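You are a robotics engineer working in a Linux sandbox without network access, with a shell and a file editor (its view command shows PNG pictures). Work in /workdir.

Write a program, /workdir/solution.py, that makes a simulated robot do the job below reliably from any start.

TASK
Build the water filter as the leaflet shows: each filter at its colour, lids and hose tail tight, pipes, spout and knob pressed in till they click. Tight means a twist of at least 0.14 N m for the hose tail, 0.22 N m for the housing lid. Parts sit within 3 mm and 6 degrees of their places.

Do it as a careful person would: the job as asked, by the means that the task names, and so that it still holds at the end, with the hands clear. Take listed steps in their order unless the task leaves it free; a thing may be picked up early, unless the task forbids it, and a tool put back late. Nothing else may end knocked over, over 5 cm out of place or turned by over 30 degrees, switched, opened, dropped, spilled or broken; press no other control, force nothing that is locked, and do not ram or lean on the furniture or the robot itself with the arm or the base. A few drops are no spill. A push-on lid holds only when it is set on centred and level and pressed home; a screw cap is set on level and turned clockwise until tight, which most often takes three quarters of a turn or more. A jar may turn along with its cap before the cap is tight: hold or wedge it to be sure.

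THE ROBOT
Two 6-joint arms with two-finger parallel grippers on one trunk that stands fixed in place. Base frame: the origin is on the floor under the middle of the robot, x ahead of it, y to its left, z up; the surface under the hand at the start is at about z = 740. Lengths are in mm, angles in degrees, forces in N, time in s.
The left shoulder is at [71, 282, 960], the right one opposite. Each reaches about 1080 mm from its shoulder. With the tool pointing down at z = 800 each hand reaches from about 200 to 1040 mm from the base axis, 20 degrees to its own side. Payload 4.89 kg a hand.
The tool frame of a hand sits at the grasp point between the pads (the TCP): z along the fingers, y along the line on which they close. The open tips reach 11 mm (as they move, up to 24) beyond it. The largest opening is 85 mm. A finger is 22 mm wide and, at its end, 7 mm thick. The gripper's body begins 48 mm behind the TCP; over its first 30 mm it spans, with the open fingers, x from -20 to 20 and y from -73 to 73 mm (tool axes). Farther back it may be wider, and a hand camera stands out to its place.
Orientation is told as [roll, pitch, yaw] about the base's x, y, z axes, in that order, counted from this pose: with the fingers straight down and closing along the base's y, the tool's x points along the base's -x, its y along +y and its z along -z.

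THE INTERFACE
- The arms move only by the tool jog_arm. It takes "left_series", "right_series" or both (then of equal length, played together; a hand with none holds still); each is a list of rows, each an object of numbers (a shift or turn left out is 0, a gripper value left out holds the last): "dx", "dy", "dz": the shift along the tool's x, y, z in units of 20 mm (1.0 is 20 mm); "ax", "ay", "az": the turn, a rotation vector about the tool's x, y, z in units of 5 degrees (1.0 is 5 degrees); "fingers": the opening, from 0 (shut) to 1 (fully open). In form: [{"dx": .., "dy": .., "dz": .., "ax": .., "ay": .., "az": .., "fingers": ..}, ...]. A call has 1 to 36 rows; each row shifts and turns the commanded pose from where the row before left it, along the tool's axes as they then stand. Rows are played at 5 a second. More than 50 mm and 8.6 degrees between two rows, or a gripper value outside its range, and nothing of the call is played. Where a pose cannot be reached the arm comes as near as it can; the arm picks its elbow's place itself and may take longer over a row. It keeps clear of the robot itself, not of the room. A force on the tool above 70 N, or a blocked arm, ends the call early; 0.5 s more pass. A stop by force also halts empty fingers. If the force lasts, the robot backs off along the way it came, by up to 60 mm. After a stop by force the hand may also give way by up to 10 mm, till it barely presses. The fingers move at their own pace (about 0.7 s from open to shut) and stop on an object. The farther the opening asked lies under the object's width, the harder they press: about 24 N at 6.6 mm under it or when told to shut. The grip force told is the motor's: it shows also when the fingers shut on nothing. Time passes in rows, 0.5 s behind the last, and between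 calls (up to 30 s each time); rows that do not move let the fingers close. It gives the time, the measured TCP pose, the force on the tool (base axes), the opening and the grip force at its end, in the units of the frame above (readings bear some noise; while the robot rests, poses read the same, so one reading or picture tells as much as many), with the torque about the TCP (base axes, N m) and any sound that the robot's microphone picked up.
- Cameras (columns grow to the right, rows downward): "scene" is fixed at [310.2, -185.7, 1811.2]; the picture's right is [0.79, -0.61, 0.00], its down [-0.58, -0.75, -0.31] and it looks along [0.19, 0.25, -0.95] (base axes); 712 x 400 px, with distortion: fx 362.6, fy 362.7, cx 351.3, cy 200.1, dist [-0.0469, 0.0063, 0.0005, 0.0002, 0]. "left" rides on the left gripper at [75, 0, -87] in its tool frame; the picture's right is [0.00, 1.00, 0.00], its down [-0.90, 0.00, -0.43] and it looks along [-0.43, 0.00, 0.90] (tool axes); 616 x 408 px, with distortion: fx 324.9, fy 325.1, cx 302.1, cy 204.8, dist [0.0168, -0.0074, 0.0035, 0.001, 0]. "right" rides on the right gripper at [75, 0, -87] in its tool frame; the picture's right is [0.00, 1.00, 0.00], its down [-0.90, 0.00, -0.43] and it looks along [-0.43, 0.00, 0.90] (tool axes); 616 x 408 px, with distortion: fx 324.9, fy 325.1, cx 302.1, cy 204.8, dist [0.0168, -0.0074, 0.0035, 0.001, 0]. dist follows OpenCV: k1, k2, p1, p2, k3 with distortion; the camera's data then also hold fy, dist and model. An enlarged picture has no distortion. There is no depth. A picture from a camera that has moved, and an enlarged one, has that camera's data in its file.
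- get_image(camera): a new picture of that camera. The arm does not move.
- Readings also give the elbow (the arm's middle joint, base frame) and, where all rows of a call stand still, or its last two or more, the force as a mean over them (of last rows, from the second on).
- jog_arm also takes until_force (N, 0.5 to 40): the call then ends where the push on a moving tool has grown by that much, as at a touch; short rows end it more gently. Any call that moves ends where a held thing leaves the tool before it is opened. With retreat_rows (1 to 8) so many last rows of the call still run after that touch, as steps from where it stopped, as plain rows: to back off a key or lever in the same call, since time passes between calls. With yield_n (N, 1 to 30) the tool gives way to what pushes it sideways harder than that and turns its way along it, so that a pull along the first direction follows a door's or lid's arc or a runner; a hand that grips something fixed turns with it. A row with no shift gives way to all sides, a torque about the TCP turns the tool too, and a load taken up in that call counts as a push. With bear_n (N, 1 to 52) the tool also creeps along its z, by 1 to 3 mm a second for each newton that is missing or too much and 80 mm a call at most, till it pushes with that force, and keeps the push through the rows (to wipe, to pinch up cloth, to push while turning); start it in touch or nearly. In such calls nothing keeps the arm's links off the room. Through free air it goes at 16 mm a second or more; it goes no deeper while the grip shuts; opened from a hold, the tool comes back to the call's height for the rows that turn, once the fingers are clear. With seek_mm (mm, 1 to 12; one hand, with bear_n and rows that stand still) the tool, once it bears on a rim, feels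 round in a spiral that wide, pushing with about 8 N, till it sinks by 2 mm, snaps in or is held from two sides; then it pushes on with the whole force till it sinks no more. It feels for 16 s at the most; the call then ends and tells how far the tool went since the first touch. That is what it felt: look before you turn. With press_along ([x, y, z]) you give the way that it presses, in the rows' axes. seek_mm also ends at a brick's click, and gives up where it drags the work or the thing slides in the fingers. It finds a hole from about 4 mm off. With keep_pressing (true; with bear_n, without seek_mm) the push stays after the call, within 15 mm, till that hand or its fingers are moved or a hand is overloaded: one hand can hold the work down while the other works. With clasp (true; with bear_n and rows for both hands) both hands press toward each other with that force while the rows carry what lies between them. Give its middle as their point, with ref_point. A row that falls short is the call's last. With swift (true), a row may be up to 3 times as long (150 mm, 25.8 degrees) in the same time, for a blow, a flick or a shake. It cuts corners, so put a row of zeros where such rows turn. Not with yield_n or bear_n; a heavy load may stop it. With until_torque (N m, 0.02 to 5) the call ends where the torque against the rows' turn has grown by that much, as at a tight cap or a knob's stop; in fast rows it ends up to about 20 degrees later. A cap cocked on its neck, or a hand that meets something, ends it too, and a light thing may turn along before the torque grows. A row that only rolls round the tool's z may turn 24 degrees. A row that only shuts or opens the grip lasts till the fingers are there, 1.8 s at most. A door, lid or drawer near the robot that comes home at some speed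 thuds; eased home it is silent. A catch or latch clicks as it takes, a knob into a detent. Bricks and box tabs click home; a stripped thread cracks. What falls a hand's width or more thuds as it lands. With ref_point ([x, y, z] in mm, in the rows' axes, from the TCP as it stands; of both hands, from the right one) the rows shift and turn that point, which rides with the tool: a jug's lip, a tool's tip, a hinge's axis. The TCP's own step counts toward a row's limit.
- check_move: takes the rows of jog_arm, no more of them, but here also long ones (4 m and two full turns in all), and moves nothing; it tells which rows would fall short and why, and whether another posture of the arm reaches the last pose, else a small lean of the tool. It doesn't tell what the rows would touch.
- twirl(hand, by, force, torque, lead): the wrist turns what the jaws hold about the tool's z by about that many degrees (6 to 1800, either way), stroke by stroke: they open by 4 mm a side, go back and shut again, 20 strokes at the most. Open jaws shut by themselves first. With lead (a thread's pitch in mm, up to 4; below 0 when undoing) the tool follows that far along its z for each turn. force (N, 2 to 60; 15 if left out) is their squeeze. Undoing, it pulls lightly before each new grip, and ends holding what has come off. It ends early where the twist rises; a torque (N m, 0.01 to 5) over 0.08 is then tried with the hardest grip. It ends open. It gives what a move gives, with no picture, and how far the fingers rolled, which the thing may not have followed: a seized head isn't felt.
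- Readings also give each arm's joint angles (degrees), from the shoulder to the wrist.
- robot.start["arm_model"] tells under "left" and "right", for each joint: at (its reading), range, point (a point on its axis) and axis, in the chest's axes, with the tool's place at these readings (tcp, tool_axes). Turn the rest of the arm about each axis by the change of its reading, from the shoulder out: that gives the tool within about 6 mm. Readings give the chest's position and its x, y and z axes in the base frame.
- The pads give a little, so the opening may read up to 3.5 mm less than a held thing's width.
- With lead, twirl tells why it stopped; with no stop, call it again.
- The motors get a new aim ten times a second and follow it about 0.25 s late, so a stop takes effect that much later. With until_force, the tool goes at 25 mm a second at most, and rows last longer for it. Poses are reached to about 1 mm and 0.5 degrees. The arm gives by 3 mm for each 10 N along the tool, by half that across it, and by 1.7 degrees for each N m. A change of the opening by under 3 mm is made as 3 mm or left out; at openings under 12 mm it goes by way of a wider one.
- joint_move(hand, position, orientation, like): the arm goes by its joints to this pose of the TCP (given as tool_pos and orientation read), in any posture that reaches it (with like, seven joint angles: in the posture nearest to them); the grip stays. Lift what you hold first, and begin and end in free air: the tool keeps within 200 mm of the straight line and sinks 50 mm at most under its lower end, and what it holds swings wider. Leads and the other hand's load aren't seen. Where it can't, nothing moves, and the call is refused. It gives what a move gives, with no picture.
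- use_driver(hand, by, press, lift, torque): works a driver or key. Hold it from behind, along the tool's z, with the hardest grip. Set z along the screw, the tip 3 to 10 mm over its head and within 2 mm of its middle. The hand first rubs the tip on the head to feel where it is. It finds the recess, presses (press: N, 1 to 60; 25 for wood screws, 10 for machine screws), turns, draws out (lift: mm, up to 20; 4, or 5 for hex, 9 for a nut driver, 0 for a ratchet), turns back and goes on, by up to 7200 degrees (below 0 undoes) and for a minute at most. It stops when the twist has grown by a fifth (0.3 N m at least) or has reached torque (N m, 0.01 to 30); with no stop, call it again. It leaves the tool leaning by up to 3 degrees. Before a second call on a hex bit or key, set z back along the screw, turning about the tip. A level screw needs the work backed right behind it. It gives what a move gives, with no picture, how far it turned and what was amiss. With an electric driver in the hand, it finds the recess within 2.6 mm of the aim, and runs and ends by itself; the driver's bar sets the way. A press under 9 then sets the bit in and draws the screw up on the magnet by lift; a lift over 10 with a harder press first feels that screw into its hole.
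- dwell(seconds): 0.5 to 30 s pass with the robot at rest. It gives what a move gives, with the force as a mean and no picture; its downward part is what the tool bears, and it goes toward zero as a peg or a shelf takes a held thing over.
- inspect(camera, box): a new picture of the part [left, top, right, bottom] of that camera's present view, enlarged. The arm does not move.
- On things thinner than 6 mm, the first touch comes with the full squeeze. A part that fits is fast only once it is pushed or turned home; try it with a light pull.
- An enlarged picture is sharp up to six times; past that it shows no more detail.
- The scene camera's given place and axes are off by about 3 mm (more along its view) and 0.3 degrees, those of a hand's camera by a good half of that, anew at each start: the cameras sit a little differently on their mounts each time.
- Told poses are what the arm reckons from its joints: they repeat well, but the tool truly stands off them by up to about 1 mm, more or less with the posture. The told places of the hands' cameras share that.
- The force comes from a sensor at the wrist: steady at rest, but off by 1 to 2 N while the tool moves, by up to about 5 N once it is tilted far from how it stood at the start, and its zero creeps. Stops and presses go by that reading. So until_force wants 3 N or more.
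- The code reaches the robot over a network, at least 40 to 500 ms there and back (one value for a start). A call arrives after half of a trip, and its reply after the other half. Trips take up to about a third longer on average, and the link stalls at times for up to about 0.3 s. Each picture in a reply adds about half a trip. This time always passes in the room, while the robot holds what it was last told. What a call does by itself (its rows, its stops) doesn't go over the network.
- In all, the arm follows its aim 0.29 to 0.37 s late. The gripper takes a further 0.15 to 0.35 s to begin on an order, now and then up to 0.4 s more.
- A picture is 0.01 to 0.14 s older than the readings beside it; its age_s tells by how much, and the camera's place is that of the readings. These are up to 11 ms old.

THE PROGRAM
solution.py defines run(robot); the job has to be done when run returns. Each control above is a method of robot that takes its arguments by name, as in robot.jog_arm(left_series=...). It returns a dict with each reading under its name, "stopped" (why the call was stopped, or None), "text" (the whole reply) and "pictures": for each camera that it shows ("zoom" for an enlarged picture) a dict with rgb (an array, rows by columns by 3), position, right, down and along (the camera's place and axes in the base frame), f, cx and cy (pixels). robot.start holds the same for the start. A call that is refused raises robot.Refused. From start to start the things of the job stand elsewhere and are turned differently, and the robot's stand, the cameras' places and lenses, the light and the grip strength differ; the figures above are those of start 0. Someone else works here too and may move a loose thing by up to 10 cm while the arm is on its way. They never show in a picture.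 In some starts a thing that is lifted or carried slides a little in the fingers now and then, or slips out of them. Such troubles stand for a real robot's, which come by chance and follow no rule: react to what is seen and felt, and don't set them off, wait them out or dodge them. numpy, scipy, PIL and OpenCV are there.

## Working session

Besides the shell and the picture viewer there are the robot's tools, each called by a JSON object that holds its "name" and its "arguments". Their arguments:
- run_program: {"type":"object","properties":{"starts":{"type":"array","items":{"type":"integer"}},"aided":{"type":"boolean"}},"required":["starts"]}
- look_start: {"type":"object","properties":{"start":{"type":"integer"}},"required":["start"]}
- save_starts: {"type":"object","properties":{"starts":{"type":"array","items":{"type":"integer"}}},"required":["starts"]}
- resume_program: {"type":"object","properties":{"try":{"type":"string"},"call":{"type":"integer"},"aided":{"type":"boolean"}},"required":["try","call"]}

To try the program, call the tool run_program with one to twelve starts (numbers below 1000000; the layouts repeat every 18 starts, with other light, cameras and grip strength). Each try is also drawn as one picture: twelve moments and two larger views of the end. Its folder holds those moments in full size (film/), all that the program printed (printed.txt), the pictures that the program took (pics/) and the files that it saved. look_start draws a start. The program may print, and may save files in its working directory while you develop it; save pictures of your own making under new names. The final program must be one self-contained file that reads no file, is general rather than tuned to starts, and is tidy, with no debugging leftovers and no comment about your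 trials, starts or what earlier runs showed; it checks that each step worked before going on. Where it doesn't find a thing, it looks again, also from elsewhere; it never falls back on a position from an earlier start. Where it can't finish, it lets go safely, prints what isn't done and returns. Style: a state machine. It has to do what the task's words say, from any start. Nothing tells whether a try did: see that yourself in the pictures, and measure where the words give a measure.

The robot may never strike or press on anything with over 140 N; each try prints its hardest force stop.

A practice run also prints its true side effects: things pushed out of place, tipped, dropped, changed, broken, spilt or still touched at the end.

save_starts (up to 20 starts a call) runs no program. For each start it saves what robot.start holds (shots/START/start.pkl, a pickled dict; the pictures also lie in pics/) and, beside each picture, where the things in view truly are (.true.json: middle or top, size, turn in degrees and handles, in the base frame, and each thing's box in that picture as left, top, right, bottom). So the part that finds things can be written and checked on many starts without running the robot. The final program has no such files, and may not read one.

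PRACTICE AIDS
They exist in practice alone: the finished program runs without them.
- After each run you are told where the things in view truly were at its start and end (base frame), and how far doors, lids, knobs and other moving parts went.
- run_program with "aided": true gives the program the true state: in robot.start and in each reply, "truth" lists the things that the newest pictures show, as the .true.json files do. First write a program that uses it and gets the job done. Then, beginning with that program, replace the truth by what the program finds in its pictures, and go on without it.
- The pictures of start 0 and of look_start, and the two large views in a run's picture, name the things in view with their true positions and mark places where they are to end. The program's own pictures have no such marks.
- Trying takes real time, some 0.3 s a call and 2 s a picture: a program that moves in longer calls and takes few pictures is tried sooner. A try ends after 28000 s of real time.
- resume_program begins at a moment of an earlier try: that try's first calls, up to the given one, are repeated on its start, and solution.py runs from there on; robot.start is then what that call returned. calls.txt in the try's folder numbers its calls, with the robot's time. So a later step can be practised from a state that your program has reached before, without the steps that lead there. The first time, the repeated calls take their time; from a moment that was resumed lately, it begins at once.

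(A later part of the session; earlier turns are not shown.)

```bash
cd /workdir && ls && cmp solution.py solution_035.py && echo same && diff -r src src_035; wc -l src/*.py
```

```text
dev
pics
runs
shots
solution.py
solution_029.py
solution_035.py
src
src_015
src_020
src_022
src_025
src_027
src_029
src_035
start0
same
diff -r src/h_room.py src_035/h_room.py
82,84c82,84
<     def distances(self, spheres):
<         """The least distance of the spheres from the leaflet, from each piece of furniture and from each rod."""
<         points, near = self.to_base(spheres[:, :3]), self.to_leaflet(spheres[:, :3])
---
>     def gaps(self, spheres):
>         """The least distance of the spheres from anything, from the parts, and from the leaflet."""
>         points, size = self.to_base(spheres[:, :3]), spheres[:, 3:]
88,101c88,92
<         rods = np.hypot(np.maximum(out, 0), np.maximum(past, 0)) + np.minimum(np.maximum(out, past), 0)
<         leaflet = box_distance(near - np.outer(near[:, 2], EX) / 3, LEAFLET)
<         return (np.hstack([leaflet, box_distance(points, FURNITURE), rods]) - spheres[:, 3:]).min(0)
< 
<     def gaps(self, spheres):
<         """The least distance of the spheres from anything, from the parts, and from the leaflet."""
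<         each = self.distances(spheres)
<         return each.min(), each[1 + len(FURNITURE) + len(FITTINGS):].min(initial=FAR), each[0]
< 
<     def blocks(self, spheres, shift):
<         """Whether the spheres, when they are shifted, run into something that they are clear of now."""
<         clear = self.distances(spheres) > 12
<         steps = np.linspace(0, (*shift, 0), int(np.linalg.norm(shift) / 7) + 1)[1:]
<         return any((self.distances(spheres + step)[clear] < 3).any() for step in steps)
---
>         rods = np.hypot(np.maximum(out, 0), np.maximum(past, 0)) + np.minimum(np.maximum(out, past), 0) - size
>         near = self.to_leaflet(spheres[:, :3])
>         leaflet = (box_distance(near - np.outer(near[:, 2], EX) / 3, LEAFLET) - size).min()
>         return (min(rods.min(), leaflet, (box_distance(points, FURNITURE) - size).min()),
>                 rods[:, len(FITTINGS):].min(initial=FAR), leaflet)
diff -r src/i_hand.py src_035/i_hand.py
120,121c120,121
<     def crossing(self, room, start, goal, opening, load):
<         """Poses on the lowest clear way from above the start to above the goal. None if there is none."""
---
>     def route(self, room, start, goal, opening, load=None):
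>         """The corners of a clear way: straight up, across, and straight down. None if there is none."""
143,155d142
<     def route(self, room, start, goal, opening, load=None):
<         """A clear way: out from under what hangs over the start, straight up, across, and straight down.
< 
<         Gives the pose at which it begins to rise, and the way across. None if there is no such way."""
<         for foot in (start, start.backed(40), start.backed(80), start.moved(-30 * EX)):
<             way = self.crossing(room, foot, goal, opening, load)
<             if not way:
<                 break
<             legs = (start, foot), (foot, way[0]), (goal, way[-1])
<             if not any(room.blocks(placed(a, burden(opening, load)), b.p - a.p) for a, b in legs):
<                 return foot, way
<         return None
< 
157,158c144,145
<         route = self.route(room, self.pose, goal, self.opening, self.load)
<         if not route:
---
>         way = self.route(room, self.pose, goal, self.opening, self.load)
>         if not way:
160,162c147
<         (foot, way), step = route, 32 if self.load else 46
<         if foot is not self.pose:
<             self.move(foot, 12)
---
>         step = 32 if self.load else 46
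   123 src/a_geom.py
    48 src/b_arm.py
    96 src/c_view.py
   221 src/d_fit.py
    73 src/e_base.py
   139 src/f_kinds.py
   380 src/g_spot.py
   101 src/h_room.py
   173 src/i_hand.py
   337 src/j_plan.py
   421 src/k_job.py
  2112 total
```

```bash
cd /workdir && cat src/h_room.py && cat dev/x5.py
```

```text
# ---------------------------------------------------------------- keeping clear

FAR = 3000
FURNITURE = np.array([((-255, FAR), (-FAR, FAR), (-FAR, TABLE)), (*BOARD_AREA, (TABLE, BOARD)),
                      ((-FAR, FAR), (-FAR, -611), (-FAR, FAR)), ((-FAR, FAR), (640, FAR), (TABLE, 90)),
                      extent(BASE_BODY), extent(RACK_BODY)], float)
LEAFLET = np.array([((-8, FAR), vec(-1, 1) * (LEAFLET_WIDTH / 2 + 15), (0, 350))])      # but it leans back
UNSEEN = Pose(EX * FAR)
FITTINGS = [(vec(*site, BOARD), vec(*site, RAIL_TOP - 1), 38) for site in RAIL_SITES]
FITTINGS += [(vec(*site, 0), vec(*site, 12), 6) for site in (STUD, SHAFT)]


def beads(a, b, radius, count):
    return np.c_[np.linspace(a, b, count), np.full(count, float(radius))]


def placed(pose, spheres):
    return np.c_[pose(spheres[:, :3]), spheres[:, 3]]


@functools.lru_cache(None)
def gripper_spheres(opening):
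    """Spheres (x, y, z, radius) in the tool's frame that bound the gripper and its camera."""
    half, tip = opening / 2, tip_reach(opening)
    finger = np.vstack([*(beads((x, half + 4, tip - 4), (x, half + 4, tip - 39), 4, 6) for x in (-7, 0, 7)),
                        *(beads((-11, y, tip), (11, y, tip), 0, 5) for y in (half, half + 7)),
                        [(0, half + 7, tip - 16, 6), (0, half + 10, tip - 27, 9), (0, half + 15, tip - 38, 11)],
                        *(beads((x, half + 22.5, tip - 51), (x, 58, -80), 9, 4) for x in (-6, 6)),
                        *(beads((x, half + 8, tip - 46), (x, 13, -77), 8, 4) for x in (-12, 12))])
    return np.vstack([finger, finger * (1, -1, 1, 1), beads((0, -18, -68), (0, 18, -68), 20, 3),
                      beads((-38, 0, -92), (52, 0, -95), 20, 5), beads((0, 0, -108), (0, 0, -215), 46, 5),
                      *(beads((x, -12, -99), (x, 12, -99), 19, 2) for x in (72, 86))])


def arm_spheres(joints, tool):
    shoulder, upper, elbow, fore, knee, wrist = joints
    return np.vstack([beads(shoulder, upper, 68, 7), beads(elbow, fore, 54, 9),
                      beads(fore + 22 * unit(fore - knee), knee, 54, 5),
                      beads(knee + 22 * unit(knee - wrist), wrist, 54, 4), [(*(wrist - 22 * tool.z), 54)]])


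def box_distance(points, boxes):
    over = np.abs(points[:, None] - np.mean(boxes, 2)) - np.diff(boxes)[..., 0] / 2
    return np.linalg.norm(np.maximum(over, 0), axis=2) + np.minimum(over.max(2), 0)


class Part:
    """A part and where it is."""

    def __init__(self, kind, pose):
        self.kind, self.pose = kind, pose

    @property
    def middle(self):
        return self.pose(self.kind.middle)

    @property
    def bodies(self):
        return [self.pose(body) for body in self.kind.bodies]

    @property
    def spheres(self):
        return np.c_[self.pose(self.kind.skin), np.full(len(self.kind.skin), 5.0)]

    @property
    def rods(self):
        return [(self.pose(a), self.pose(b), radius) for a, b, radius in self.kind.rods]


class Room:
    """Everything that a hand has to keep clear of."""

    def __init__(self, base, rods, leaflet=UNSEEN):
        self.base, self.to_base, self.to_leaflet = base, base.inv(), leaflet.inv()
        rods = FITTINGS + [(self.to_base(a), self.to_base(b), radius) for a, b, radius in rods]
        a, b, self.radius = (np.array(column) for column in zip(*rods))
        self.centre, self.half = (a + b) / 2, np.linalg.norm(b - a, axis=1) / 2
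        self.axis = (b - a) / self.half[:, None] / 2

    def distances(self, spheres):
        """The least distance of the spheres from the leaflet, from each piece of furniture and from each rod."""
        points, near = self.to_base(spheres[:, :3]), self.to_leaflet(spheres[:, :3])
        along = points @ self.axis.T - (self.centre * self.axis).sum(1)
        square = (points ** 2).sum(1)[:, None] - 2 * points @ self.centre.T + (self.centre ** 2).sum(1)
        out, past = np.sqrt(np.maximum(square - along ** 2, 0)) - self.radius, np.abs(along) - self.half
        rods = np.hypot(np.maximum(out, 0), np.maximum(past, 0)) + np.minimum(np.maximum(out, past), 0)
        leaflet = box_distance(near - np.outer(near[:, 2], EX) / 3, LEAFLET)
        return (np.hstack([leaflet, box_distance(points, FURNITURE), rods]) - spheres[:, 3:]).min(0)

    def gaps(self, spheres):
        """The least distance of the spheres from anything, from the parts, and from the leaflet."""
        each = self.distances(spheres)
        return each.min(), each[1 + len(FURNITURE) + len(FITTINGS):].min(initial=FAR), each[0]

    def blocks(self, spheres, shift):
        """Whether the spheres, when they are shifted, run into something that they are clear of now."""
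        clear = self.distances(spheres) > 12
        steps = np.linspace(0, (*shift, 0), int(np.linalg.norm(shift) / 7) + 1)[1:]
        return any((self.distances(spheres + step)[clear] < 3).any() for step in steps)
exec(open('/workdir/dev/dv.py').read())
import collections,time
Bench.leaflet=UNSEEN
part=int(sys.argv[1]); cnt=collections.Counter(); T=0
for n,d in enumerate(sorted(glob.glob('/workdir/runs/02[0-8]*')+glob.glob('/workdir/runs/03[0-4]*'))):
    if n%2!=part: continue
    for f in sorted(glob.glob(d+'/s*_carry.pkl')+glob.glob(d+'/s*_approach.pkl')+glob.glob(d+'/s*_survey.pkl')+glob.glob(d+'/s*_finish.pkl')):
        try: _,now,b=pickle.load(open(f,'rb')); job=loads(b)
        except Exception as e: cnt['unreadable']+=1; continue
        m=job.move; bench=job.bench
        try:
            if now=='carry': h=job.hand; jobs=[(h,h.pose,job.bring(m.arrival),h.opening,h.load)]
            elif now=='approach':
                h=m.hand; jobs=[(h,h.pose,(m.part.pose*m.grasp).backed(STANDOFF),m.opening,None)]
                o=bench.partner(h)
                if distance(o.pose,o.home)>10: jobs.append((o,o.pose,o.home,o.opening,None))
            else: h=job.hand; jobs=[(h,h.pose,h.home,85 if now=='survey' else h.opening,None)]
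            for h,a,b_,op,load in jobs:
                room=bench.room(h); t=time.time(); old=h.crossing(room,a,b_,op,load); new=h.route(room,a,b_,op,load); T+=time.time()-t
                key=now,bool(old),None if not new else round(distance(new[0],a)); cnt[key]+=1
                if old and (not new or new[0] is not a): 
                    legs=[room.blocks(placed(p,burden(op,load)),q.p-p.p) for p,q in ((a,old[0]),(b_,old[-1]))]
                    print(f[14:],m and m.part.kind.name,m and m.lean,'back',new and (new[0].p-a.p).round(),legs,bench.base.inv()(a.p).round(),round(180-a.tilt),bench.base.inv()(b_.p).round(),round(180-b_.tilt),'top',round(old[0].p[2]-bench.base.p[2]))
        except AttributeError as e: cnt['old format']+=1
print(cnt,T)
```

```bash
cd /workdir && cat src/i_hand.py
```

```text
# ---------------------------------------------------------------- the hands

TURN_LIMIT = 168        # of the wrist
CEILING = 95            # height over the base above which nothing loose stands
STILL = [{}] * 3


def burden(opening, load):
    """Spheres round the gripper and its load, in the tool's frame."""
    return np.r_[gripper_spheres(round(opening)), load.spheres] if load else gripper_spheres(round(opening))


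class Hand:
    """One arm with its gripper and its camera."""

    def __init__(self, robot, side):
        self.robot, self.side = robot, side
        self.arm = Kinematics(robot.start['arm_model'][side], vec(*robot.start['chest position']))
        self.home = tool_pose((330, 450 if side == 'left' else -400, 1100))
        self.mount, self.white = MOUNT, np.zeros(3)
        self.load, self.width = None, 0.0       # the part held, with its pose in the tool's frame
        self.heard = ''
        self.read(robot.start)
        self.tare = self.force

    def read(self, reply):
        turn = Rotation.from_euler('xyz', reply[self.side + '_orientation'], degrees=True)
        self.pose = Pose(reply[self.side + '_tool_pos'], turn.as_matrix() @ DOWN)
        self.opening, self.force = reply[self.side + '_opening'], vec(*reply[self.side + '_wrist_force'])
        self.stopped = reply['stopped'] or ''
        self.heard += str(reply.get('heard', ''))

    @property
    def held(self):
        return Part(self.load.kind, self.pose * self.load.pose)

    @property
    def push(self):
        """The force on the tool since its last guarded move began."""
        return self.force - self.tare

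    def jog(self, rows, **options):
        self.read(self.robot.jog_arm(**{self.side + '_series': rows}, **options))
        if not self.load:
            return
        kind = self.load.kind
        if 'left the tool' in self.stopped or self.opening < 2.5:
            self.load = None
            raise Trouble(f'the {kind.name} slipped out of the fingers')
        if self.opening < self.width - 5:
            self.load, self.width = Part(kind, self.load.pose.raised(15)), self.opening
            raise Trouble(f'the {kind.name} slid in the fingers')

    def follow(self, poses, **options):
        rows = []
        for a, b in zip([self.pose] + poses, poses):
            change = a.inv() * b
            values = np.r_[change.p / 20, rotvec(change.R) / 5].tolist()
            rows.append(dict(zip(('dx', 'dy', 'dz', 'ax', 'ay', 'az'), values)))
        for first in range(0, len(rows), 36):
            self.jog(rows[first:first + 36], **options)
            if self.stopped:
                break

    def between(self, a, b, step):
        """Poses on the straight way from a to b, turning the way that the wrist can."""
        (lean, yaw), (last_lean, last_yaw) = lean_and_yaw(a.R), lean_and_yaw(b.R)
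        turn, ends = wrap(last_yaw - yaw), [self.arm.solve(pose) for pose in (a, b)]
        if all(ends):
            turn += 360 * round((ends[1][0] - ends[0][0] - turn) / 360)
        angle = math.hypot(turn, np.linalg.norm(last_lean - lean))
        count = max(1, math.ceil(max(np.linalg.norm(b.p - a.p) / step, angle / min(step, 7.5))))
        return [Pose(a.p + (b.p - a.p) * t, rot(lean + (last_lean - lean) * t) @ rot(EZ, yaw + turn * t) @ DOWN)
                for t in np.arange(1, count + 1) / count]

    def move(self, goal, step=20):
        self.follow(self.between(self.pose, goal, step))

    def feel(self, goal, force, step=2.5):
        """Moves straight on until the push has grown by `force`. Tells whether it did."""
        self.tare = self.force
        self.follow(self.between(self.pose, goal, step), until_force=force)
        return bool(self.stopped)

    def relax(self):
        """Gives way until the arm is no longer sprung against what it touches."""
        if np.linalg.norm(self.push) > 3:
            self.move(self.pose.moved(0.15 * (self.push + self.pose.z * (self.push @ self.pose.z))), 5)

    def open(self, opening):
        self.load = None
        if abs(opening - self.opening) > 1.5:
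            self.jog([{'fingers': min(opening / 85, 1.0)}])

    def shut(self):
        self.jog([{'fingers': 0.0}])

    def picture(self):
        return self.robot.get_image(camera=self.side)['pictures'][self.side]

    def view(self, picture=None, tool=None):
        return View(picture or self.picture(), tool or self.pose, self.mount, self.opening, self.white)

    def spheres(self, tool, opening, load=None):
        """Spheres round the arm, the gripper and its load at a pose; None where that is out of reach."""
        solution = self.arm.solve(tool)
        if not solution or abs(solution[0]) > TURN_LIMIT:
            return None
        return np.r_[placed(tool, burden(opening, load)), arm_spheres(solution[1], tool)]

    def rods(self, tool):
        """Cylinders round the gripper and the arm at a pose, with some room to spare."""
        solution = self.arm.solve(tool)
        spheres = placed(tool, gripper_spheres(30))
        spheres = np.r_[spheres, arm_spheres(solution[1], tool)] if solution else spheres
        return [(s[:3] - 1.2 * s[3] * EZ, s[:3] + 1.2 * s[3] * EZ, 1.3 * s[3]) for s in spheres if s[3] > 5]

    def crossing(self, room, start, goal, opening, load):
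        """Poses on the lowest clear way from above the start to above the goal. None if there is none."""
        if self.spheres(goal, opening) is None:
            return None
        across = [start] + self.between(start, goal, 15)
        tips = burden(opening, load)[:, :3]
        level = room.base.p[2] - min((tips @ pose.R[2]).min() for pose in across)
        for height in level + np.arange(20 if load else CEILING, 290, 25):
            way = []
            for pose in across:
                tries = np.arange(max(height, pose.p[2]), min(start.p[2], goal.p[2]) - 60, -10)
                pose = next((pose.at_height(z) for z in tries if self.arm.solve(pose.at_height(z))), pose)
                spheres = self.spheres(pose, opening, load)
                if spheres is None:
                    return None
                anything, parts, _ = room.gaps(spheres)
                if anything < (0 if len(way) > 1 else -6) or parts < 8:
                    break
                way.append(pose)
            else:
                return way
        return None

    def route(self, room, start, goal, opening, load=None):
        """A clear way: out from under what hangs over the start, straight up, across, and straight down.

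        Gives the pose at which it begins to rise, and the way across. None if there is no such way."""
        for foot in (start, start.backed(40), start.backed(80), start.moved(-30 * EX)):
            way = self.crossing(room, foot, goal, opening, load)
            if not way:
                break
            legs = (start, foot), (foot, way[0]), (goal, way[-1])
            if not any(room.blocks(placed(a, burden(opening, load)), b.p - a.p) for a, b in legs):
                return foot, way
        return None

    def travel(self, room, goal):
        route = self.route(room, self.pose, goal, self.opening, self.load)
        if not route:
            raise Trouble(f'the {self.side} hand finds no clear way')
        (foot, way), step = route, 32 if self.load else 46
        if foot is not self.pose:
            self.move(foot, 12)
        poses = self.between(self.pose, way[0], step) + [way[0]] if way[0].p[2] > self.pose.p[2] + 1 else [self.pose]
        for pose, following in zip(way[1:], way[2:] + [None]):
            if not following or len(self.between(poses[-1], following, step)) > 1:
                poses += self.between(poses[-1], pose, step)
        if way[-1].p[2] > goal.p[2] + 5:
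            poses += [way[-1]] * 2
        self.follow(poses + self.between(way[-1], goal, step))
        if not self.stopped and 4 < np.linalg.norm(self.pose.p - goal.p) < 20:
            self.feel(goal, 4)
        if np.linalg.norm(self.pose.p - goal.p) > 6 or np.linalg.norm(rotvec(self.pose.R.T @ goal.R)) > 3:
            raise Trouble(f'the {self.side} hand did not arrive: {self.stopped or "it fell short"}')
```

```bash
cd /workdir && cat src/j_plan.py
```

```text
# ---------------------------------------------------------------- planning

STANDOFF = 70           # how far behind a hold the hand stops to look
HOVER = 9               # how far above its first touch a part is held to aim it
SLIDE = 15              # how much higher it is brought before the first look
MEETINGS = box_points((-130,), (-80, 40, 160), (150, 220))      # where one hand may offer a tube to the other


class Step:
    """A place in the filter that wants a part."""

    def __init__(self, kind, x, y, z):
        self.kind, self.seat = kind, Pose((x, y, z))
        self.done = False


def leaflet_steps(filters):
    steps = [Step(CUP, *CUP_WELL, POCKET), Step(KNOB, *SHAFT, 1), Step(TAIL, *STUD, 0)]
    for kinds, x, z in (([HOUSING] * 3, 0, POCKET), (filters, 0, 4), ([SEAL] * 3, 0, 76), ([LID] * 3, 0, 79.3),
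                        ([PIPE] * 3, PIPE_HOLE, POCKET)):
        steps += [Step(kind, x, y, z) for kind, y in zip(kinds, STATIONS)]
    return steps + [Step(SPOUT, *SPOUT_HOLE, POCKET)]


class Move:
    """One way to take a part and to bring it to its seat, aside, or to the other hand."""

    def __init__(self, hand, part, spin, lean, *site):
        self.hand, self.part, self.spin, self.lean, self.site = hand, part, spin, lean, site
        self.grasp, self.width = part.kind.grasp(spin, lean, *site)
        self.cost, self.opening = 0.0, self.width + 14
        self.gropes = bool(site) or part.kind is SEAL       # the finger tips feel for what the part lies on
        self.goal, self.drop, self.step, self.onward = None, 0.0, None, None
        self.undoing, self.landed = False, False

    def to(self, goal, cost, drop, step=None):
        move = copy.copy(self)
        move.goal, move.cost, move.drop, move.step = goal, self.cost + cost, drop, step
        return move

    @property
    def hover(self):
        """Where the part is held just before it is lowered."""
        kind = self.part.kind
        return self.goal.raised(max(kind.entry, self.drop) + HOVER if self.step else 0 if self.onward else kind.lift)

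    @property
    def lookout(self):
        """Where the part is held to aim it."""
        vantage = self.part.kind.vantage
        return self.goal.moved(self.goal.R @ vantage) if self.step and vantage is not None else self.hover

    @property
    def arrival(self):
        """Where the part is carried to: clear of its seat even if it has slid in the fingers."""
        return self.lookout.raised(SLIDE * bool(self.step and self.part.kind not in (SEAL, *TUBES)))


class Bench:
    """What is known about the work, and the moves that can be made in it."""

    def __init__(self, hands):
        self.hands, self.base, self.leaflet = hands, None, UNSEEN
        self.loose, self.steps = [], []
        self.failed = []        # (hand, tool pose) of holds that did not work

    def seat(self, step):
        return self.base * step.seat

    def parts(self, without=()):
        seated = [Part(step.kind, self.seat(step)) for step in self.steps if step.done]
        return seated + [part for part in self.loose if part not in without]

    def partner(self, hand):
        return self.hands[hand is self.hands[0]]

    def room(self, hand, without=(), beside=None):
        """What a hand has to keep clear of while the other one is at home, or at the pose `beside`."""
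        other = self.partner(hand)
        rods = [rod for part in self.parts(without) for rod in part.rods]
        return Room(self.base, rods + other.rods(beside or other.home), self.leaflet)

    def access(self, room, hand, tool, opening, high=None):
        """What it costs to work at a pose of the tool; None where that can't be done."""
        if tool.z[2] > -0.45 or abs(tool.R[2, 1]) > 0.4:
            return None
        spheres = []
        for pose in (tool.backed(STANDOFF), tool, tool.backed(20), tool.raised(high or 30)):
            spheres.append(hand.spheres(pose, opening))
            if spheres[-1] is None:
                return None
        anything, parts, leaflet = room.gaps(np.vstack(spheres))
        if anything < 0.4 or parts < 1:
            return None
        tilt, turn = 180 - tool.tilt, hand.arm.solve(tool)[0]
        return (tilt / 8 + (turn / 110) ** 2 + max(0, 16 - parts) ** 2 / 25 + max(0, 25 - leaflet) / 5
                + (np.linalg.norm(hand.pose.p - hand.home.p) < 10))

    def picks(self, part, ways, without=()):
        """The ways in which a part can be taken, the best first."""
        found, ways = [], list(ways)
        for hand in self.hands:
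            room = self.room(hand, (part, *without))
            for way in ways:
                move = Move(hand, part, *way)
                tool = part.pose * move.grasp
                for play, extra in ((min(14, 1.7 * move.width), 0), (7, 4)):
                    cost = self.access(room, hand, tool.raised(1.5 * move.gropes), move.width + play)
                    if cost is not None:
                        tried = sum(who is hand and np.linalg.norm(tool.p - pose.p) < 30
                                    and np.linalg.norm(rotvec(tool.R.T @ pose.R)) < 20 for who, pose in self.failed)
                        move.cost = cost + extra + 5 * tried + 3 * (part.kind is SEAL and move.spin != 0)
                        move.opening = move.width + play
                        found.append(move)
                        break
        return sorted(found, key=lambda move: move.cost)

    def place(self, room, move, goal, least, seating=False):
        """The cost of putting a part down, and how far above its goal, by `least` or more, it has to be let go."""
        kind, hand = move.part.kind, move.hand
        for drop in np.arange(least, least + 3, 1.25):
            tool = goal.raised(drop) * move.grasp
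            cost = self.access(room, hand, tool, move.opening, seating and max(kind.entry - drop, 0) + HOVER)
            if cost is None:
                continue
            if seating and kind.torque:
                fingers = gripper_spheres(round(move.width + 9))
                sweep = [placed(tool.turned(yaw), fingers) for yaw in range(0, 360, 15)]
                if hand.arm.solve(tool)[0] < 125 - TURN_LIMIT or room.gaps(np.vstack(sweep))[0] < 0.4:
                    return None
            return cost + drop - least, drop
        return None

    def first_clear(self, moves, without=()):
        """The cheapest of the moves for which the ways to the part and from there to the goal are clear."""
        for move in sorted(moves, key=lambda move: move.cost)[:25]:
            hand, part = move.hand, move.part
            room, load = self.room(hand, (part, *without)), Part(part.kind, move.grasp.inv())
            start = part.pose.raised(part.kind.lift) * move.grasp
            if (hand.route(room, start, move.arrival * move.grasp, move.width, load)
                    and hand.route(room, hand.home, (part.pose * move.grasp).backed(STANDOFF), move.opening)
                    and (not move.onward or self.can_meet(move))):
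                return move
        return None

    def direct(self, part, step, without=()):
        """The best move that takes a part straight to its seat."""
        others = [rod for other in self.loose if other not in (part, *without) for rod in other.rods]
        if part.pose.tilt > 60 or Room(self.base, others).gaps(Part(part.kind, self.seat(step)).spheres)[1] < -6:
            return None
        rooms = {hand: self.room(hand, (part, *without)) for hand in self.hands}
        places, moves = {}, []
        for pick in self.picks(part, part.kind.seating, without):
            for turn in range(0, 360, part.kind.symmetry):
                goal = self.seat(step) * upright((0, 0, 0), turn)
                key = pick.hand, pick.lean, pick.opening, (pick.spin + turn) % 360
                if key not in places:
                    places[key] = self.place(rooms[pick.hand], pick, goal, part.kind.drop, True)
                if places[key]:
                    moves.append(pick.to(goal, *places[key], step))
        return self.first_clear(moves, without)

    def landing(self, part):
        """For a part that has come to rest in an open seat of its kind, the move that would have put it there."""
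        kind, moves = part.kind, []
        for step in self.steps:
            seat = self.seat(step)
            x, y, z = part.pose.p - seat.p
            if step.kind is kind and not step.done and part.pose.tilt < 25 and math.hypot(x, y) < 6 and z < 16:
                part.pose = seat.raised(z)
                for hand, spin in itertools.product(self.hands, kind.spins):
                    move = Move(hand, part, spin, 0)
                    move.landed, place = True, self.place(self.room(hand, (part,)), move, seat, kind.drop, True)
                    if place:
                        moves.append(move.to(seat, *place, step))
        return min(moves, key=lambda move: move.cost, default=None)

    def free_spots(self, part, avoid=()):
        """Places on the board with room for a part, the roomiest first and no two close together."""
        room, rated = self.room(self.hands[0], (part,)), []
        (x0, x1), (y0, y1) = BOARD_AREA
        for x, y in itertools.product(np.arange(x0 + 40, x1 - 40, 15), np.arange(y0 + 50, y1 - 40, 15)):
            point = self.base(vec(x, y, BOARD))
            anything, parts, _ = room.gaps(np.array([(*point + EZ * z, 0) for z in (4, 40, 80)]))
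            edge = min(np.linalg.norm(beyond(vec(x, y, 0), extent(body)[:2])) for body in (BASE_BODY, RACK_BODY))
            gap = min(parts, 2 * edge - 20, *(np.hypot(x - a, y - b) - 25 for a, b in RAIL_SITES)) - part.kind.radius
            if anything > 0 and gap > 12 and all(np.linalg.norm((point - other)[:2]) > 140 for other in avoid):
                rated.append((min(gap, 60) - np.hypot(x + 140, y) / 15, point))
        spots = []
        for _, point in sorted(rated, key=lambda entry: -entry[0]):
            if all(np.linalg.norm(point - other) > 50 for other in spots):
                spots.append(point)
        return spots[:6]

    def aside(self, part, picks, tilt, useful=lambda part: True, avoid=()):
        """The best move that puts a part on a free spot, standing (tilt 0) or lying, so that it is of use there."""
        kind = part.kind
        rest = next((rest for rest in kind.rests() if abs(rest.tilt - tilt) < 10), None)
        rooms = {hand: self.room(hand, (part,)) for hand in self.hands}
        for point in self.free_spots(part, avoid) if rest else ():
            moves = []
            for pick, yaw in itertools.product(picks, range(0, 360, 30)):
                for roll in np.array((0, 180) if tilt else (0,)) - (90 if kind in TUBES else pick.spin):
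                    goal = Pose(point, self.base.R).turned(yaw) * rest * upright((0, 0, 0), roll)
                    place = self.place(rooms[pick.hand], pick, goal, 0)
                    if place:
                        moves.append(pick.to(goal, *place))
            for _ in range(4 if tilt else 1):
                move = self.first_clear(moves)
                if not move:
                    break
                index = self.loose.index(part)
                self.loose[index] = Part(kind, move.goal)
                good = useful(self.loose[index])
                self.loose[index] = part
                if good:
                    return move
                moves = [other for other in moves if other.goal.z @ move.goal.z < 0.7]
        return None

    def relay(self, part, tilt, useful=lambda part: True, avoid=()):
        picks = [pick for pick in self.picks(part, part.kind.handling()) if abs(abs(pick.lean) - tilt) < 60]
        picks.sort(key=lambda pick: pick.cost + abs(abs(pick.lean) - tilt) / 8)
        return self.aside(part, picks[:10], tilt, useful, avoid)

    def undo(self, move):
        """The move that puts a held part down again: where it came from, unless that was across an edge."""
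        part, back = move.part, move.to(move.part.pose, 0, 0)
        if part.kind not in TUBES and not on_one_level(self.base, part.kind, part.pose):
            bench = copy.copy(self)
            bench.loose = self.loose + [part]
            back = bench.aside(part, [move], 90 * round(part.pose.tilt / 90)) or back
        back.onward, back.undoing = None, True
        return back

    def free_hole(self, kind):
        """The pose of a tube in the hole of the rack that has the most room."""
        poses = [self.base * Pose(hole) for hole in (RACK_HOLES[3:] if kind is SPOUT else RACK_HOLES[:3])]
        return max(poses, key=lambda pose: self.room(self.hands[0]).gaps(Part(kind, pose).spheres)[1])

    def hand_over(self, part, step):
        """The best move that takes a fallen tube by its long leg and offers its bend to the other hand."""
        kind, moves = part.kind, []
        picks = self.picks(part, [way for way in kind.handling() if way[2] in kind.sites[1:4]])
        for giver, taker in (self.hands, self.hands[::-1]):
            onward = Move(taker, Part(kind, self.free_hole(kind)), *kind.seating[0])
            place = self.place(self.room(taker, (part,)), onward, self.seat(step), 0, True)
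            own, room = [pick for pick in picks if pick.hand is giver and place][:4], self.room(giver, (part,))
            for pick, point, yaw, pitch in itertools.product(own, self.base(MEETINGS), range(0, 360, 30), (-45, 45)):
                offer = tool_pose(point, yaw, pitch)
                goal = offer * pick.grasp.inv()
                tool = goal * onward.grasp
                giving = giver.spheres(offer, pick.opening, Part(kind, pick.grasp.inv()))
                taking = taker.spheres(tool, onward.opening)
                if goal.tilt > 65 or giving is None or taking is None or room.gaps(giving)[0] < 15:
                    continue
                gap = self.room(taker, (part,), offer).gaps(taking)[0]
                if gap > 10:
                    turns = giver.arm.solve(offer)[0], taker.arm.solve(tool)[0]
                    cost = place[0] + np.square(turns).sum() / 110 ** 2 + max(0, 40 - gap) / 8 + point[2] / 100
                    moves.append(pick.to(goal, cost, 0))
                    moves[-1].onward = onward.to(self.seat(step), *place, step)
        return self.first_clear(moves)

    def can_meet(self, move):
        """Whether the ways to and from a hand-over are clear."""
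        giver, onward, gone = move.hand, move.onward, (move.part,)
        taker, offer, tool = onward.hand, move.goal * move.grasp, move.goal * onward.grasp
        load = Part(move.part.kind, onward.grasp.inv())
        return (taker.route(self.room(taker, gone, offer), taker.home, tool.backed(STANDOFF), onward.opening)
                and giver.route(self.room(giver, gone, tool), offer.backed(STANDOFF), giver.home, move.opening)
                and taker.route(self.room(taker, gone), tool, onward.lookout * onward.grasp, onward.width, load))

    def detour(self, part, step):
        """A move that puts a part where it can be taken to its seat, or at least where it can be stood up."""
        if part.kind in TUBES:
            return self.hand_over(part, step) or self.relay(part, 90, lambda moved: self.hand_over(moved, step))
        seat = self.seat(step).p
        crowd = [other for other in self.loose if other is not part and np.linalg.norm(other.middle - seat) < 130]
        return (self.relay(part, 0, lambda moved: self.direct(moved, step, crowd))
                or self.relay(part, 90, lambda moved: self.relay(moved, 0)))

    def make_room(self, part, step, works):
        """A move that takes away the neighbour but for which the part could be moved."""
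        sites = part.middle, self.seat(step).p
        others = [other for other in self.loose if other is not part and other.kind not in TUBES]
        others.sort(key=lambda other: min(np.linalg.norm(other.middle - site) for site in sites))
        for count, other in itertools.product((0, 4), others[:4]):
            rest = copy.copy(self)
            rest.loose = [kept for kept in self.loose if kept is not other and kept not in others[:count]]
            if works(rest):
                move = self.relay(other, 0, avoid=sites) or self.relay(other, 90, avoid=sites)
                if move:
                    return move
        return None

    def in_the_way(self, part):
        """Whether a loose part has come to lie on the filter, or is a tube that has fallen."""
        if part.kind in TUBES and part.pose.tilt > 10:
            return True
        return within(self.base.inv()(part.middle), ((-65, 65), (-187, 167)))

    def next_move(self, step):
        """The next move towards filling a step: straight there, by a detour, or making room."""
        parts = sorted((part for part in self.loose if part.kind is step.kind), key=lambda part: part.pose.tilt)
        for group in ([part for part in parts if self.in_the_way(part)], parts):
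            moves = list(filter(None, (self.direct(part, step) for part in group)))
            if moves:
                return min(moves, key=lambda move: move.cost)
            for part in group:
                move = (self.make_room(part, step, lambda bench: bench.direct(part, step))
                        or self.detour(part, step)
                        or self.make_room(part, step, lambda bench: bench.detour(part, step)))
                if move:
                    return move
        return None

    def drag(self, part):
        """The hand, its pose and the shift with which a finger tip on a wedged part best draws it into the open."""
        skin, best = part.pose(part.kind.skin), None
        high = skin[skin[:, 2] > skin[:, 2].max() - 4 - part.kind.size / 10]
        for hand in self.hands:
            room = self.room(hand, (part,))
            shifts = [45 * bearing(angle) for angle in range(0, 360, 30)]
            gains = [sum(min(room.gaps(part.spheres + (*shift * t + 9 * EZ, 0))[0], 20) for t in (0.3, 0.6, 1))
                     + min(room.gaps(part.spheres + (*shift, 0))[1], 40)
                     - (self.base.inv()(part.middle + shift)[0] + 120) ** 2 / 1500 for shift in shifts]
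            for point, yaw, k in itertools.product(high, range(-90, 90, 30), np.argsort(gains)[-3:]):
                tool = tool_pose(point + EZ * tip_reach(0), yaw)
                costs = [self.access(room, hand, pose, 0) for pose in (tool, tool.moved(shifts[k]))]
                if None not in costs:
                    cost = sum(costs) + np.linalg.norm((point - part.middle)[:2]) / 10 - gains[k]
                    if not best or cost < best[0]:
                        best = cost, hand, tool, shifts[k]
        return best and best[1:]
```

```bash
cd /workdir && cat src/k_job.py
```

```text
# ---------------------------------------------------------------- the job

SEARCH_POSES = [(0, (505, 0, 1143)), (0, (600, 200, 1143)), (1, (505, -200, 1143)), (1, (400, 0, 1143))]
LOOKOUTS = [(0, 0, 60), (0, -165, 150), (0, 20, 400), (0, -165, 430), (1, -165, -130), (1, -40, -300), (1, -165, -370)]
CLOSER_LOOKS = [(-90, -130), (-90, 130), (50, 0), (-170, 0)]       # round the place of a mishap
LOOKOUT_HEIGHT = 316
PATIENCE = 24           # moves and troubles that one step may take


def distance(a, b):
    return np.linalg.norm(a.p - b.p)


def angle_between(a, b):
    return np.linalg.norm(swing(a.z, b.z))


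class Job:
    """The state machine. Each state is a method that returns the next state."""

    def __init__(self, robot):
        self.robot = robot
        self.hands = [Hand(robot, 'left'), Hand(robot, 'right')]
        self.bench = Bench(self.hands)
        self.hand, self.move = self.hands[0], None
        self.surveys, self.attempts, self.tries = 0, 0, 0
        self.doubted, self.found, self.finished = None, None, False
        self.mishap, self.examined = None, []       # where a part went astray, and such places looked at closely

    def run(self):
        state = self.find_base
        while state:
            state = self.advance(state)

    def advance(self, state):
        try:
            following = state()
        except (Trouble, self.robot.Refused) as trouble:
            print(f'Trouble: {trouble}.')
            self.attempts += 1
            following = self.recover
        if self.finished:
            return None
        return self.finish if self.attempts > PATIENCE else following

    @property
    def step(self):
        return next((step for step in self.bench.steps if not step.done), None)

    def use(self, hand):
        """Sends the other hand home."""
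        self.park(self.bench.partner(hand))
        self.hand = hand
        return hand

    def travel(self, hand, goal):
        hand.travel(self.bench.room(hand, beside=self.bench.partner(hand).pose), goal)

    def park(self, hand):
        if distance(hand.pose, hand.home) > 10:
            self.travel(hand, hand.home)

    # ---- looking

    def find_base(self):
        for hand in self.hands:
            hand.open(85)
            hand.move(hand.pose.at_height(max(hand.pose.p[2], 1080)), 46)
        for index, point in SEARCH_POSES:
            hand, other = self.hands[index], self.hands[1 - index]
            other.move(other.home, 46)
            hand.move(tool_pose(point), 46)
            picture = hand.picture()
            hand.mount = find_mount([picture, self.robot.start['pictures'][hand.side]])[0]
            view = hand.view(picture)
            base, share = spot_base(view, 774)
            if share > 0.7:
                self.bench.base, hand.white = base, base_white(view, base)
                self.bench.steps = leaflet_steps(read_labels(hand.view(picture), base))
                return self.survey
        print('Not done: the whole job, as the base of the filter was not found.')
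        return None

    def lookouts(self):
        """The hands and their poses from which to look over the bench, a little elsewhere each time."""
        shift = 35 * bearing(140 * self.surveys) * (self.surveys > 0) + EZ * LOOKOUT_HEIGHT
        spots = list(LOOKOUTS)
        if self.mishap:
            x, y, _ = self.bench.base.inv()(self.mishap.middle)
            spots += [(int(y + dy < 0), x + dx, np.clip(y + dy, -490, 540)) for dx, dy in CLOSER_LOOKS]
        spots.sort(key=lambda spot: (self.hands[spot[0]] is not self.hand, abs(spot[2])))
        return [(self.hands[index], tool_pose(self.bench.base(vec(x, y, 0) + shift))) for index, x, y in spots]

    def survey(self):
        bench, shots = self.bench, []
        if self.mishap:
            self.examined.append(self.mishap)
        for hand, goal in self.lookouts():
            if hand.route(bench.room(hand), hand.home, goal, 85):
                self.use(hand).open(85)
                self.travel(hand, goal)
                shots.append((hand, hand.picture(), hand.pose))
        if not self.surveys:
            for hand in self.hands:
                own = [shot[1:] for shot in shots if shot[0] is hand]
                hand.mount = find_mount([picture for picture, _ in own])[0]
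            hand.white = base_white(hand.view(*own[0]), bench.base)
        self.surveys += 1
        views = [hand.view(picture, tool) for hand, picture, tool in shots]
        built = [body for part in bench.parts(bench.loose) for body in part.bodies]
        base, share = fit([view.without(built) for view in views], BASE_OUTLINE, bench.base,
                          (5, 5, 3, 0, 0, 2), (5, 3, 2, 1.5))
        if share > 0.5:
            bench.base = base
        bench.leaflet = spot_leaflet(views, bench.base)
        bench.loose, suspects = find_parts(views, bench.base, bench.steps, self.mishap and self.mishap.kind)
        for part in suspects:
            if all(np.linalg.norm(part.middle - other.middle) > 100 for other in self.examined):
                self.mishap = part
                return self.survey
        return self.plan

    def gauge(self, view, *others):
        """Measures how the held part sits in the fingers."""
        hand = self.hand
        kind, start = hand.load.kind, hand.held.pose
        pads = hand.pose((0, 0, tip_reach(hand.width) - 6))
        if self.move.site or others:
            pose, share = fit([view, *others], kind.outline, start, (2, 0.3, 2, 4, 4, 2),
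                              (9, 6, 4, 2.5, 1.5, 1), Pose(pads, hand.pose.R))
        elif kind in TUBES:
            pose, share = fit([view], kind.in_hand, start, (0.5, 0.3, 2.5, 0.4, 2, 0), (9, 6, 4, 2.5, 1.5, 1),
                              Pose(pads, start.R), masked=False, swell=0)
        else:
            start = start if kind is SEAL else slid(view, hand.held, hand.pose.R[:, 1])
            sigma = (2, 2, 2, 5, 5, 0) if kind is SEAL else (0.5, 0.2, 3, 0.3, 0.02 * kind.size, 0.3)
            pose, share = fit([view], kind.in_hand, start, sigma, (6, 4, 2.5, 1.5, 1), Pose(pads, hand.pose.R))
        hand.load = Part(kind, hand.pose.inv() * (pose if share > 0.4 else start))
        return share

    def find_seat(self, view):
        """Measures the base afresh, with the camera that also sees the held part."""
        bench, goal = self.bench, self.move.goal
        view = view.without([body for part in bench.parts() + [self.hand.held] for body in part.bodies])
        frame = Pose((*goal.p[:2], bench.base.p[2]))
        base, share = fit([view], BASE_OUTLINE, bench.base, (2, 2, 0.3, 0, 0, 0.5), (4, 2.5, 1.5, 1), frame)
        if share > 0.4:
            self.move.goal, bench.base = base * bench.base.inv() * goal, base
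        return share

    # ---- taking a part

    def plan(self):
        if not self.step:
            return self.finish
        self.attempts += 1
        kind, self.tries = self.step.kind, 0
        for part in self.bench.loose:
            if part.kind is kind and (kind.torque or not kind.clicks and part.pose is not self.found):
                self.move = self.bench.landing(part)
                if self.move:
                    return self.approach if kind.torque else self.inspect
        self.move = self.bench.next_move(self.step)
        return self.approach if self.move else self.dislodge

    def inspect(self):
        """Goes to look at a part that fell into its seat."""
        move = self.move
        self.use(move.hand).open(move.opening)
        self.travel(move.hand, (move.goal.raised(move.drop) * move.grasp).backed(STANDOFF))
        self.bench.loose.remove(move.part)
        return self.check

    def dislodge(self):
        """Drags a part that the fingers can't get round into the open."""
        kind = self.step.kind
        parts = sorted((part for part in self.bench.loose if part.kind is kind), key=self.bench.in_the_way)
        way = parts and self.bench.drag(parts[-1])
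        if not way:
            raise Trouble(f'no {kind.name} is in sight and in reach')
        hand, tool, shift = way
        self.mishap = parts[-1]
        self.use(hand).shut()
        self.travel(hand, tool.raised(30))
        if hand.feel(tool.raised(-10), 3):
            hand.follow(hand.between(hand.pose, hand.pose.moved(shift), 3), bear_n=3)
        hand.move(tool.moved(shift).raised(STANDOFF))
        return self.survey

    def approach(self):
        move, bench = self.move, self.bench
        hand, part = self.use(move.hand), move.part
        bench.failed.append((hand, part.pose * move.grasp))
        hand.open(move.opening)
        self.travel(hand, (part.pose * move.grasp).backed(STANDOFF))
        if part.kind in TUBES:
            return self.grasp
        pose, score = sight(hand.view(), bench.base, part)
        if score < 0.7:
            if self.doubted and np.linalg.norm(self.doubted.middle - part.middle) < 6:
                return self.grasp
            self.doubted = part
            raise Trouble(f'the {part.kind.name} is not where it was')
        shift, part.pose = distance(pose, part.pose), pose
        return self.plan if shift > 6 else self.grasp

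    def take(self, hand, move, tool):
        """Goes in from the standoff and shuts the fingers on a part."""
        kind = move.part.kind
        hand.move(tool.backed(STANDOFF - 15))
        if hand.feel(tool.backed(5 * move.gropes), 6, 5):
            raise Trouble(f'the fingers met something on their way to the {kind.name}')
        if move.gropes:
            hand.feel(tool.raised(-3), 4, 1.5)
        hand.shut()
        if not max(move.width - 5, move.width / 2) < hand.opening < move.width + 5.5:
            raise Trouble(f'the {kind.name} was missed')
        error = hand.pose.inv() * tool
        along_pads = Pose(error.p * (1, 0, 1), rot(rotvec(error.R) * EY))
        hand.load, hand.width = Part(kind, along_pads * move.grasp.inv()), hand.opening

    def grasp(self):
        hand, move = self.hand, self.move
        kind = move.part.kind
        self.take(hand, move, move.part.pose * move.grasp)
        self.bench.failed.pop()
        self.bench.loose.remove(move.part)
        if move.landed:
            return self.lower
        hand.move(hand.pose.raised(kind.lift), 10)
        if kind not in TUBES or move.site:
            self.gauge(hand.view())
        return self.carry

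    def hand_over(self):
        """The other hand takes the offered tube by its bend."""
        giver, move = self.hand, self.move
        taker = move.onward.hand
        taker.open(move.onward.opening)
        self.travel(taker, (giver.held.pose * move.onward.grasp).backed(STANDOFF))
        self.gauge(giver.view(), taker.view())
        self.take(taker, move.onward, giver.held.pose * move.onward.grasp)
        giver.open(move.opening)
        self.hand, self.move = taker, move.onward
        giver.move(giver.pose.backed(STANDOFF), 15)
        self.gauge(taker.view(), giver.view())
        self.park(giver)
        return self.carry

    # ---- putting it in place

    def bring(self, pose):
        """The tool's pose that brings the held part to a pose."""
        return pose * self.hand.load.pose.inv()

    def gap(self):
        return self.hand.held.pose.p[2] - self.move.goal.p[2]

    def carry(self):
        self.travel(self.hand, self.bring(self.move.arrival))
        return self.hand_over if self.move.onward else self.aim

    def aim(self):
        hand, move = self.hand, self.move
        for _ in range(0 if move.undoing and move.part.kind in TUBES else 3):
            view = hand.view()
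            self.gauge(view)
            if move.step:
                self.find_seat(view)
            if distance(hand.held.pose, move.lookout) < 3:
                break
            hand.move(self.bring(move.lookout), 5)
        if self.tries > 2:
            raise Trouble(f'the {move.part.kind.name} does not go in')
        if move.lookout.p[2] > move.hover.p[2]:
            hand.move(self.bring(move.hover.at_height(move.lookout.p[2])), 15)
        hand.move(self.bring(move.hover), 12)
        return self.lower

    def lower(self):
        hand, move = self.hand, self.move
        kind = move.part.kind
        hand.heard = ''
        hand.feel(self.bring(move.goal.raised(move.drop or -4)), 5)
        allowed = move.drop + (kind.proud if move.step else 4)
        if self.gap() > allowed and move.step:
            hand.jog(STILL, bear_n=8, seek_mm=4, press_along=(hand.pose.R.T @ -EZ).tolist())
            if self.gap() > allowed:
                return self.retry
        if move.step and kind.clicks:
            return self.press
        if move.step and kind.torque:
            return self.screw
        return self.release

    def retry(self):
        """Lifts a part that did not go in, to aim it again."""
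        hand, move = self.hand, self.move
        hand.move(hand.pose.raised(max(move.lookout.p[2] - hand.held.pose.p[2], 5)), 10)
        hand.move(self.bring(move.lookout), 15)
        self.tries += 1
        return self.aim

    def press(self):
        hand = self.hand
        for force in (20, 28, 36):
            if 'snap' in hand.heard or 'click' in hand.heard:
                return self.release
            hand.feel(hand.pose.raised(-3 - 0.65 * force), force, 1.5)
        return self.release if 'snap' in hand.heard or 'click' in hand.heard else self.retry

    def screw(self):
        hand, move = self.hand, self.move
        kind, gap = move.part.kind, self.gap()
        square = Pose(move.goal.p + EZ * gap) * kind.grasp(lean_and_yaw(hand.pose.R)[1], 0)[0]
        if angle_between(hand.pose, square) > 2 or distance(hand.pose, square) > 3:
            hand.open(move.opening)
            hand.move(square, 5)
            hand.shut()
        hand.load = None
        hand.jog(STILL, bear_n=8)
        hand.jog([{'az': 2.0}] * 12, bear_n=8, until_torque=kind.torque)
        for _ in range(4):
            hand.read(self.robot.twirl(hand=hand.side, by=480, force=25, torque=kind.torque, lead=kind.lead))
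            if 'torque asked' in hand.stopped:
                hand.tare = hand.force
                return self.release
        raise Trouble(f'the {kind.name} does not get tight')

    def release(self):
        hand, move = self.hand, self.move
        hand.relax()
        hand.open(move.opening)
        hand.move(hand.pose.backed(STANDOFF), 15)
        if move.step:
            return self.check
        self.bench.loose.append(Part(move.part.kind, move.goal))
        if move.undoing or move.site:
            self.mishap = self.bench.loose[-1]
            return self.survey
        return self.plan

    def check(self):
        """Looks whether the part sits in its place."""
        move = self.move
        kind = move.part.kind
        if kind not in TUBES:
            self.found, share = seated(self.hand.view(), kind, move.goal)
            if share < kind.contrast:
                raise Trouble(f'the {kind.name} is not seen in its place')
            high = self.found.p[2] - move.goal.p[2] > kind.slack
            if high and kind is SEAL and self.tries < 5:
                return self.tamp
            if high and kind is not SEAL:
                print(f'The {kind.name} stands too high; setting it in again.')
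                self.bench.loose.append(Part(kind, self.found))
                return self.plan
        move.step.done, self.attempts, self.mishap, self.examined = True, 0, None, []
        return self.plan

    def tamp(self):
        """Wipes the high side of a seal off the housing's rim with one finger, and pushes it down the neck."""
        hand, move = self.hand, self.move
        self.tries += 1
        out = -unit(self.found.z * (1, 1, 0))
        point = move.goal.p + EZ * (tip_reach(54) + 24) - 5 * out
        tools = [tool_pose(point, heading(out) + turn) for turn in (90, -90)]
        above = min(filter(hand.arm.solve, tools), key=lambda tool: abs(hand.arm.solve(tool)[0]))
        hand.open(54)
        hand.move(above.raised(12))
        hand.feel(above.raised(-22), 4, 2)
        hand.follow(hand.between(hand.pose, hand.pose.moved(3.5 * out), 0.5), bear_n=5)
        hand.feel(hand.pose.at_height(above.p[2] - 22), 8)
        hand.open(60)
        hand.move(above.raised(STANDOFF - 22), 15)
        return self.check

    # ---- when something goes wrong, and at the end

    def recover(self):
        """Puts a held part down again, or lets go and draws back; then looks again."""
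        hand, move = self.hand, self.move
        if move:
            self.examined, self.mishap = [], Part(move.part.kind, hand.pose * move.grasp.inv())
        other = self.bench.partner(hand)
        if move and move.onward and distance(other.pose, other.home) > 10:
            other.open(move.onward.opening)
            other.move(other.pose.backed(STANDOFF), 15)
            self.park(other)
        if hand.load and not move.undoing:
            self.move, self.tries = self.bench.undo(move), 0
            return self.carry
        self.let_go()
        return self.survey

    def let_go(self):
        hand = self.hand
        if hand.load:
            lowest = hand.held.spheres[:, 2].min()
            hand.feel(hand.pose.raised(self.bench.base.p[2] + TABLE - lowest), 5, 5)
        hand.open(min(hand.opening + 14, 85))
        if self.bench.base and hand.pose.p[2] < self.bench.base.p[2] + 200:
            hand.move(hand.pose.backed(STANDOFF), 15)

    def finish(self):
        self.finished = True
        if self.step:
            self.let_go()
        for hand in self.hands if self.bench.base else ():
            self.park(hand)
        return None


def run(robot):
    job = Job(robot)
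    job.run()
    for step in job.bench.steps:
        if not step.done:
            print(f'Not done: {step.kind.name}.')
```

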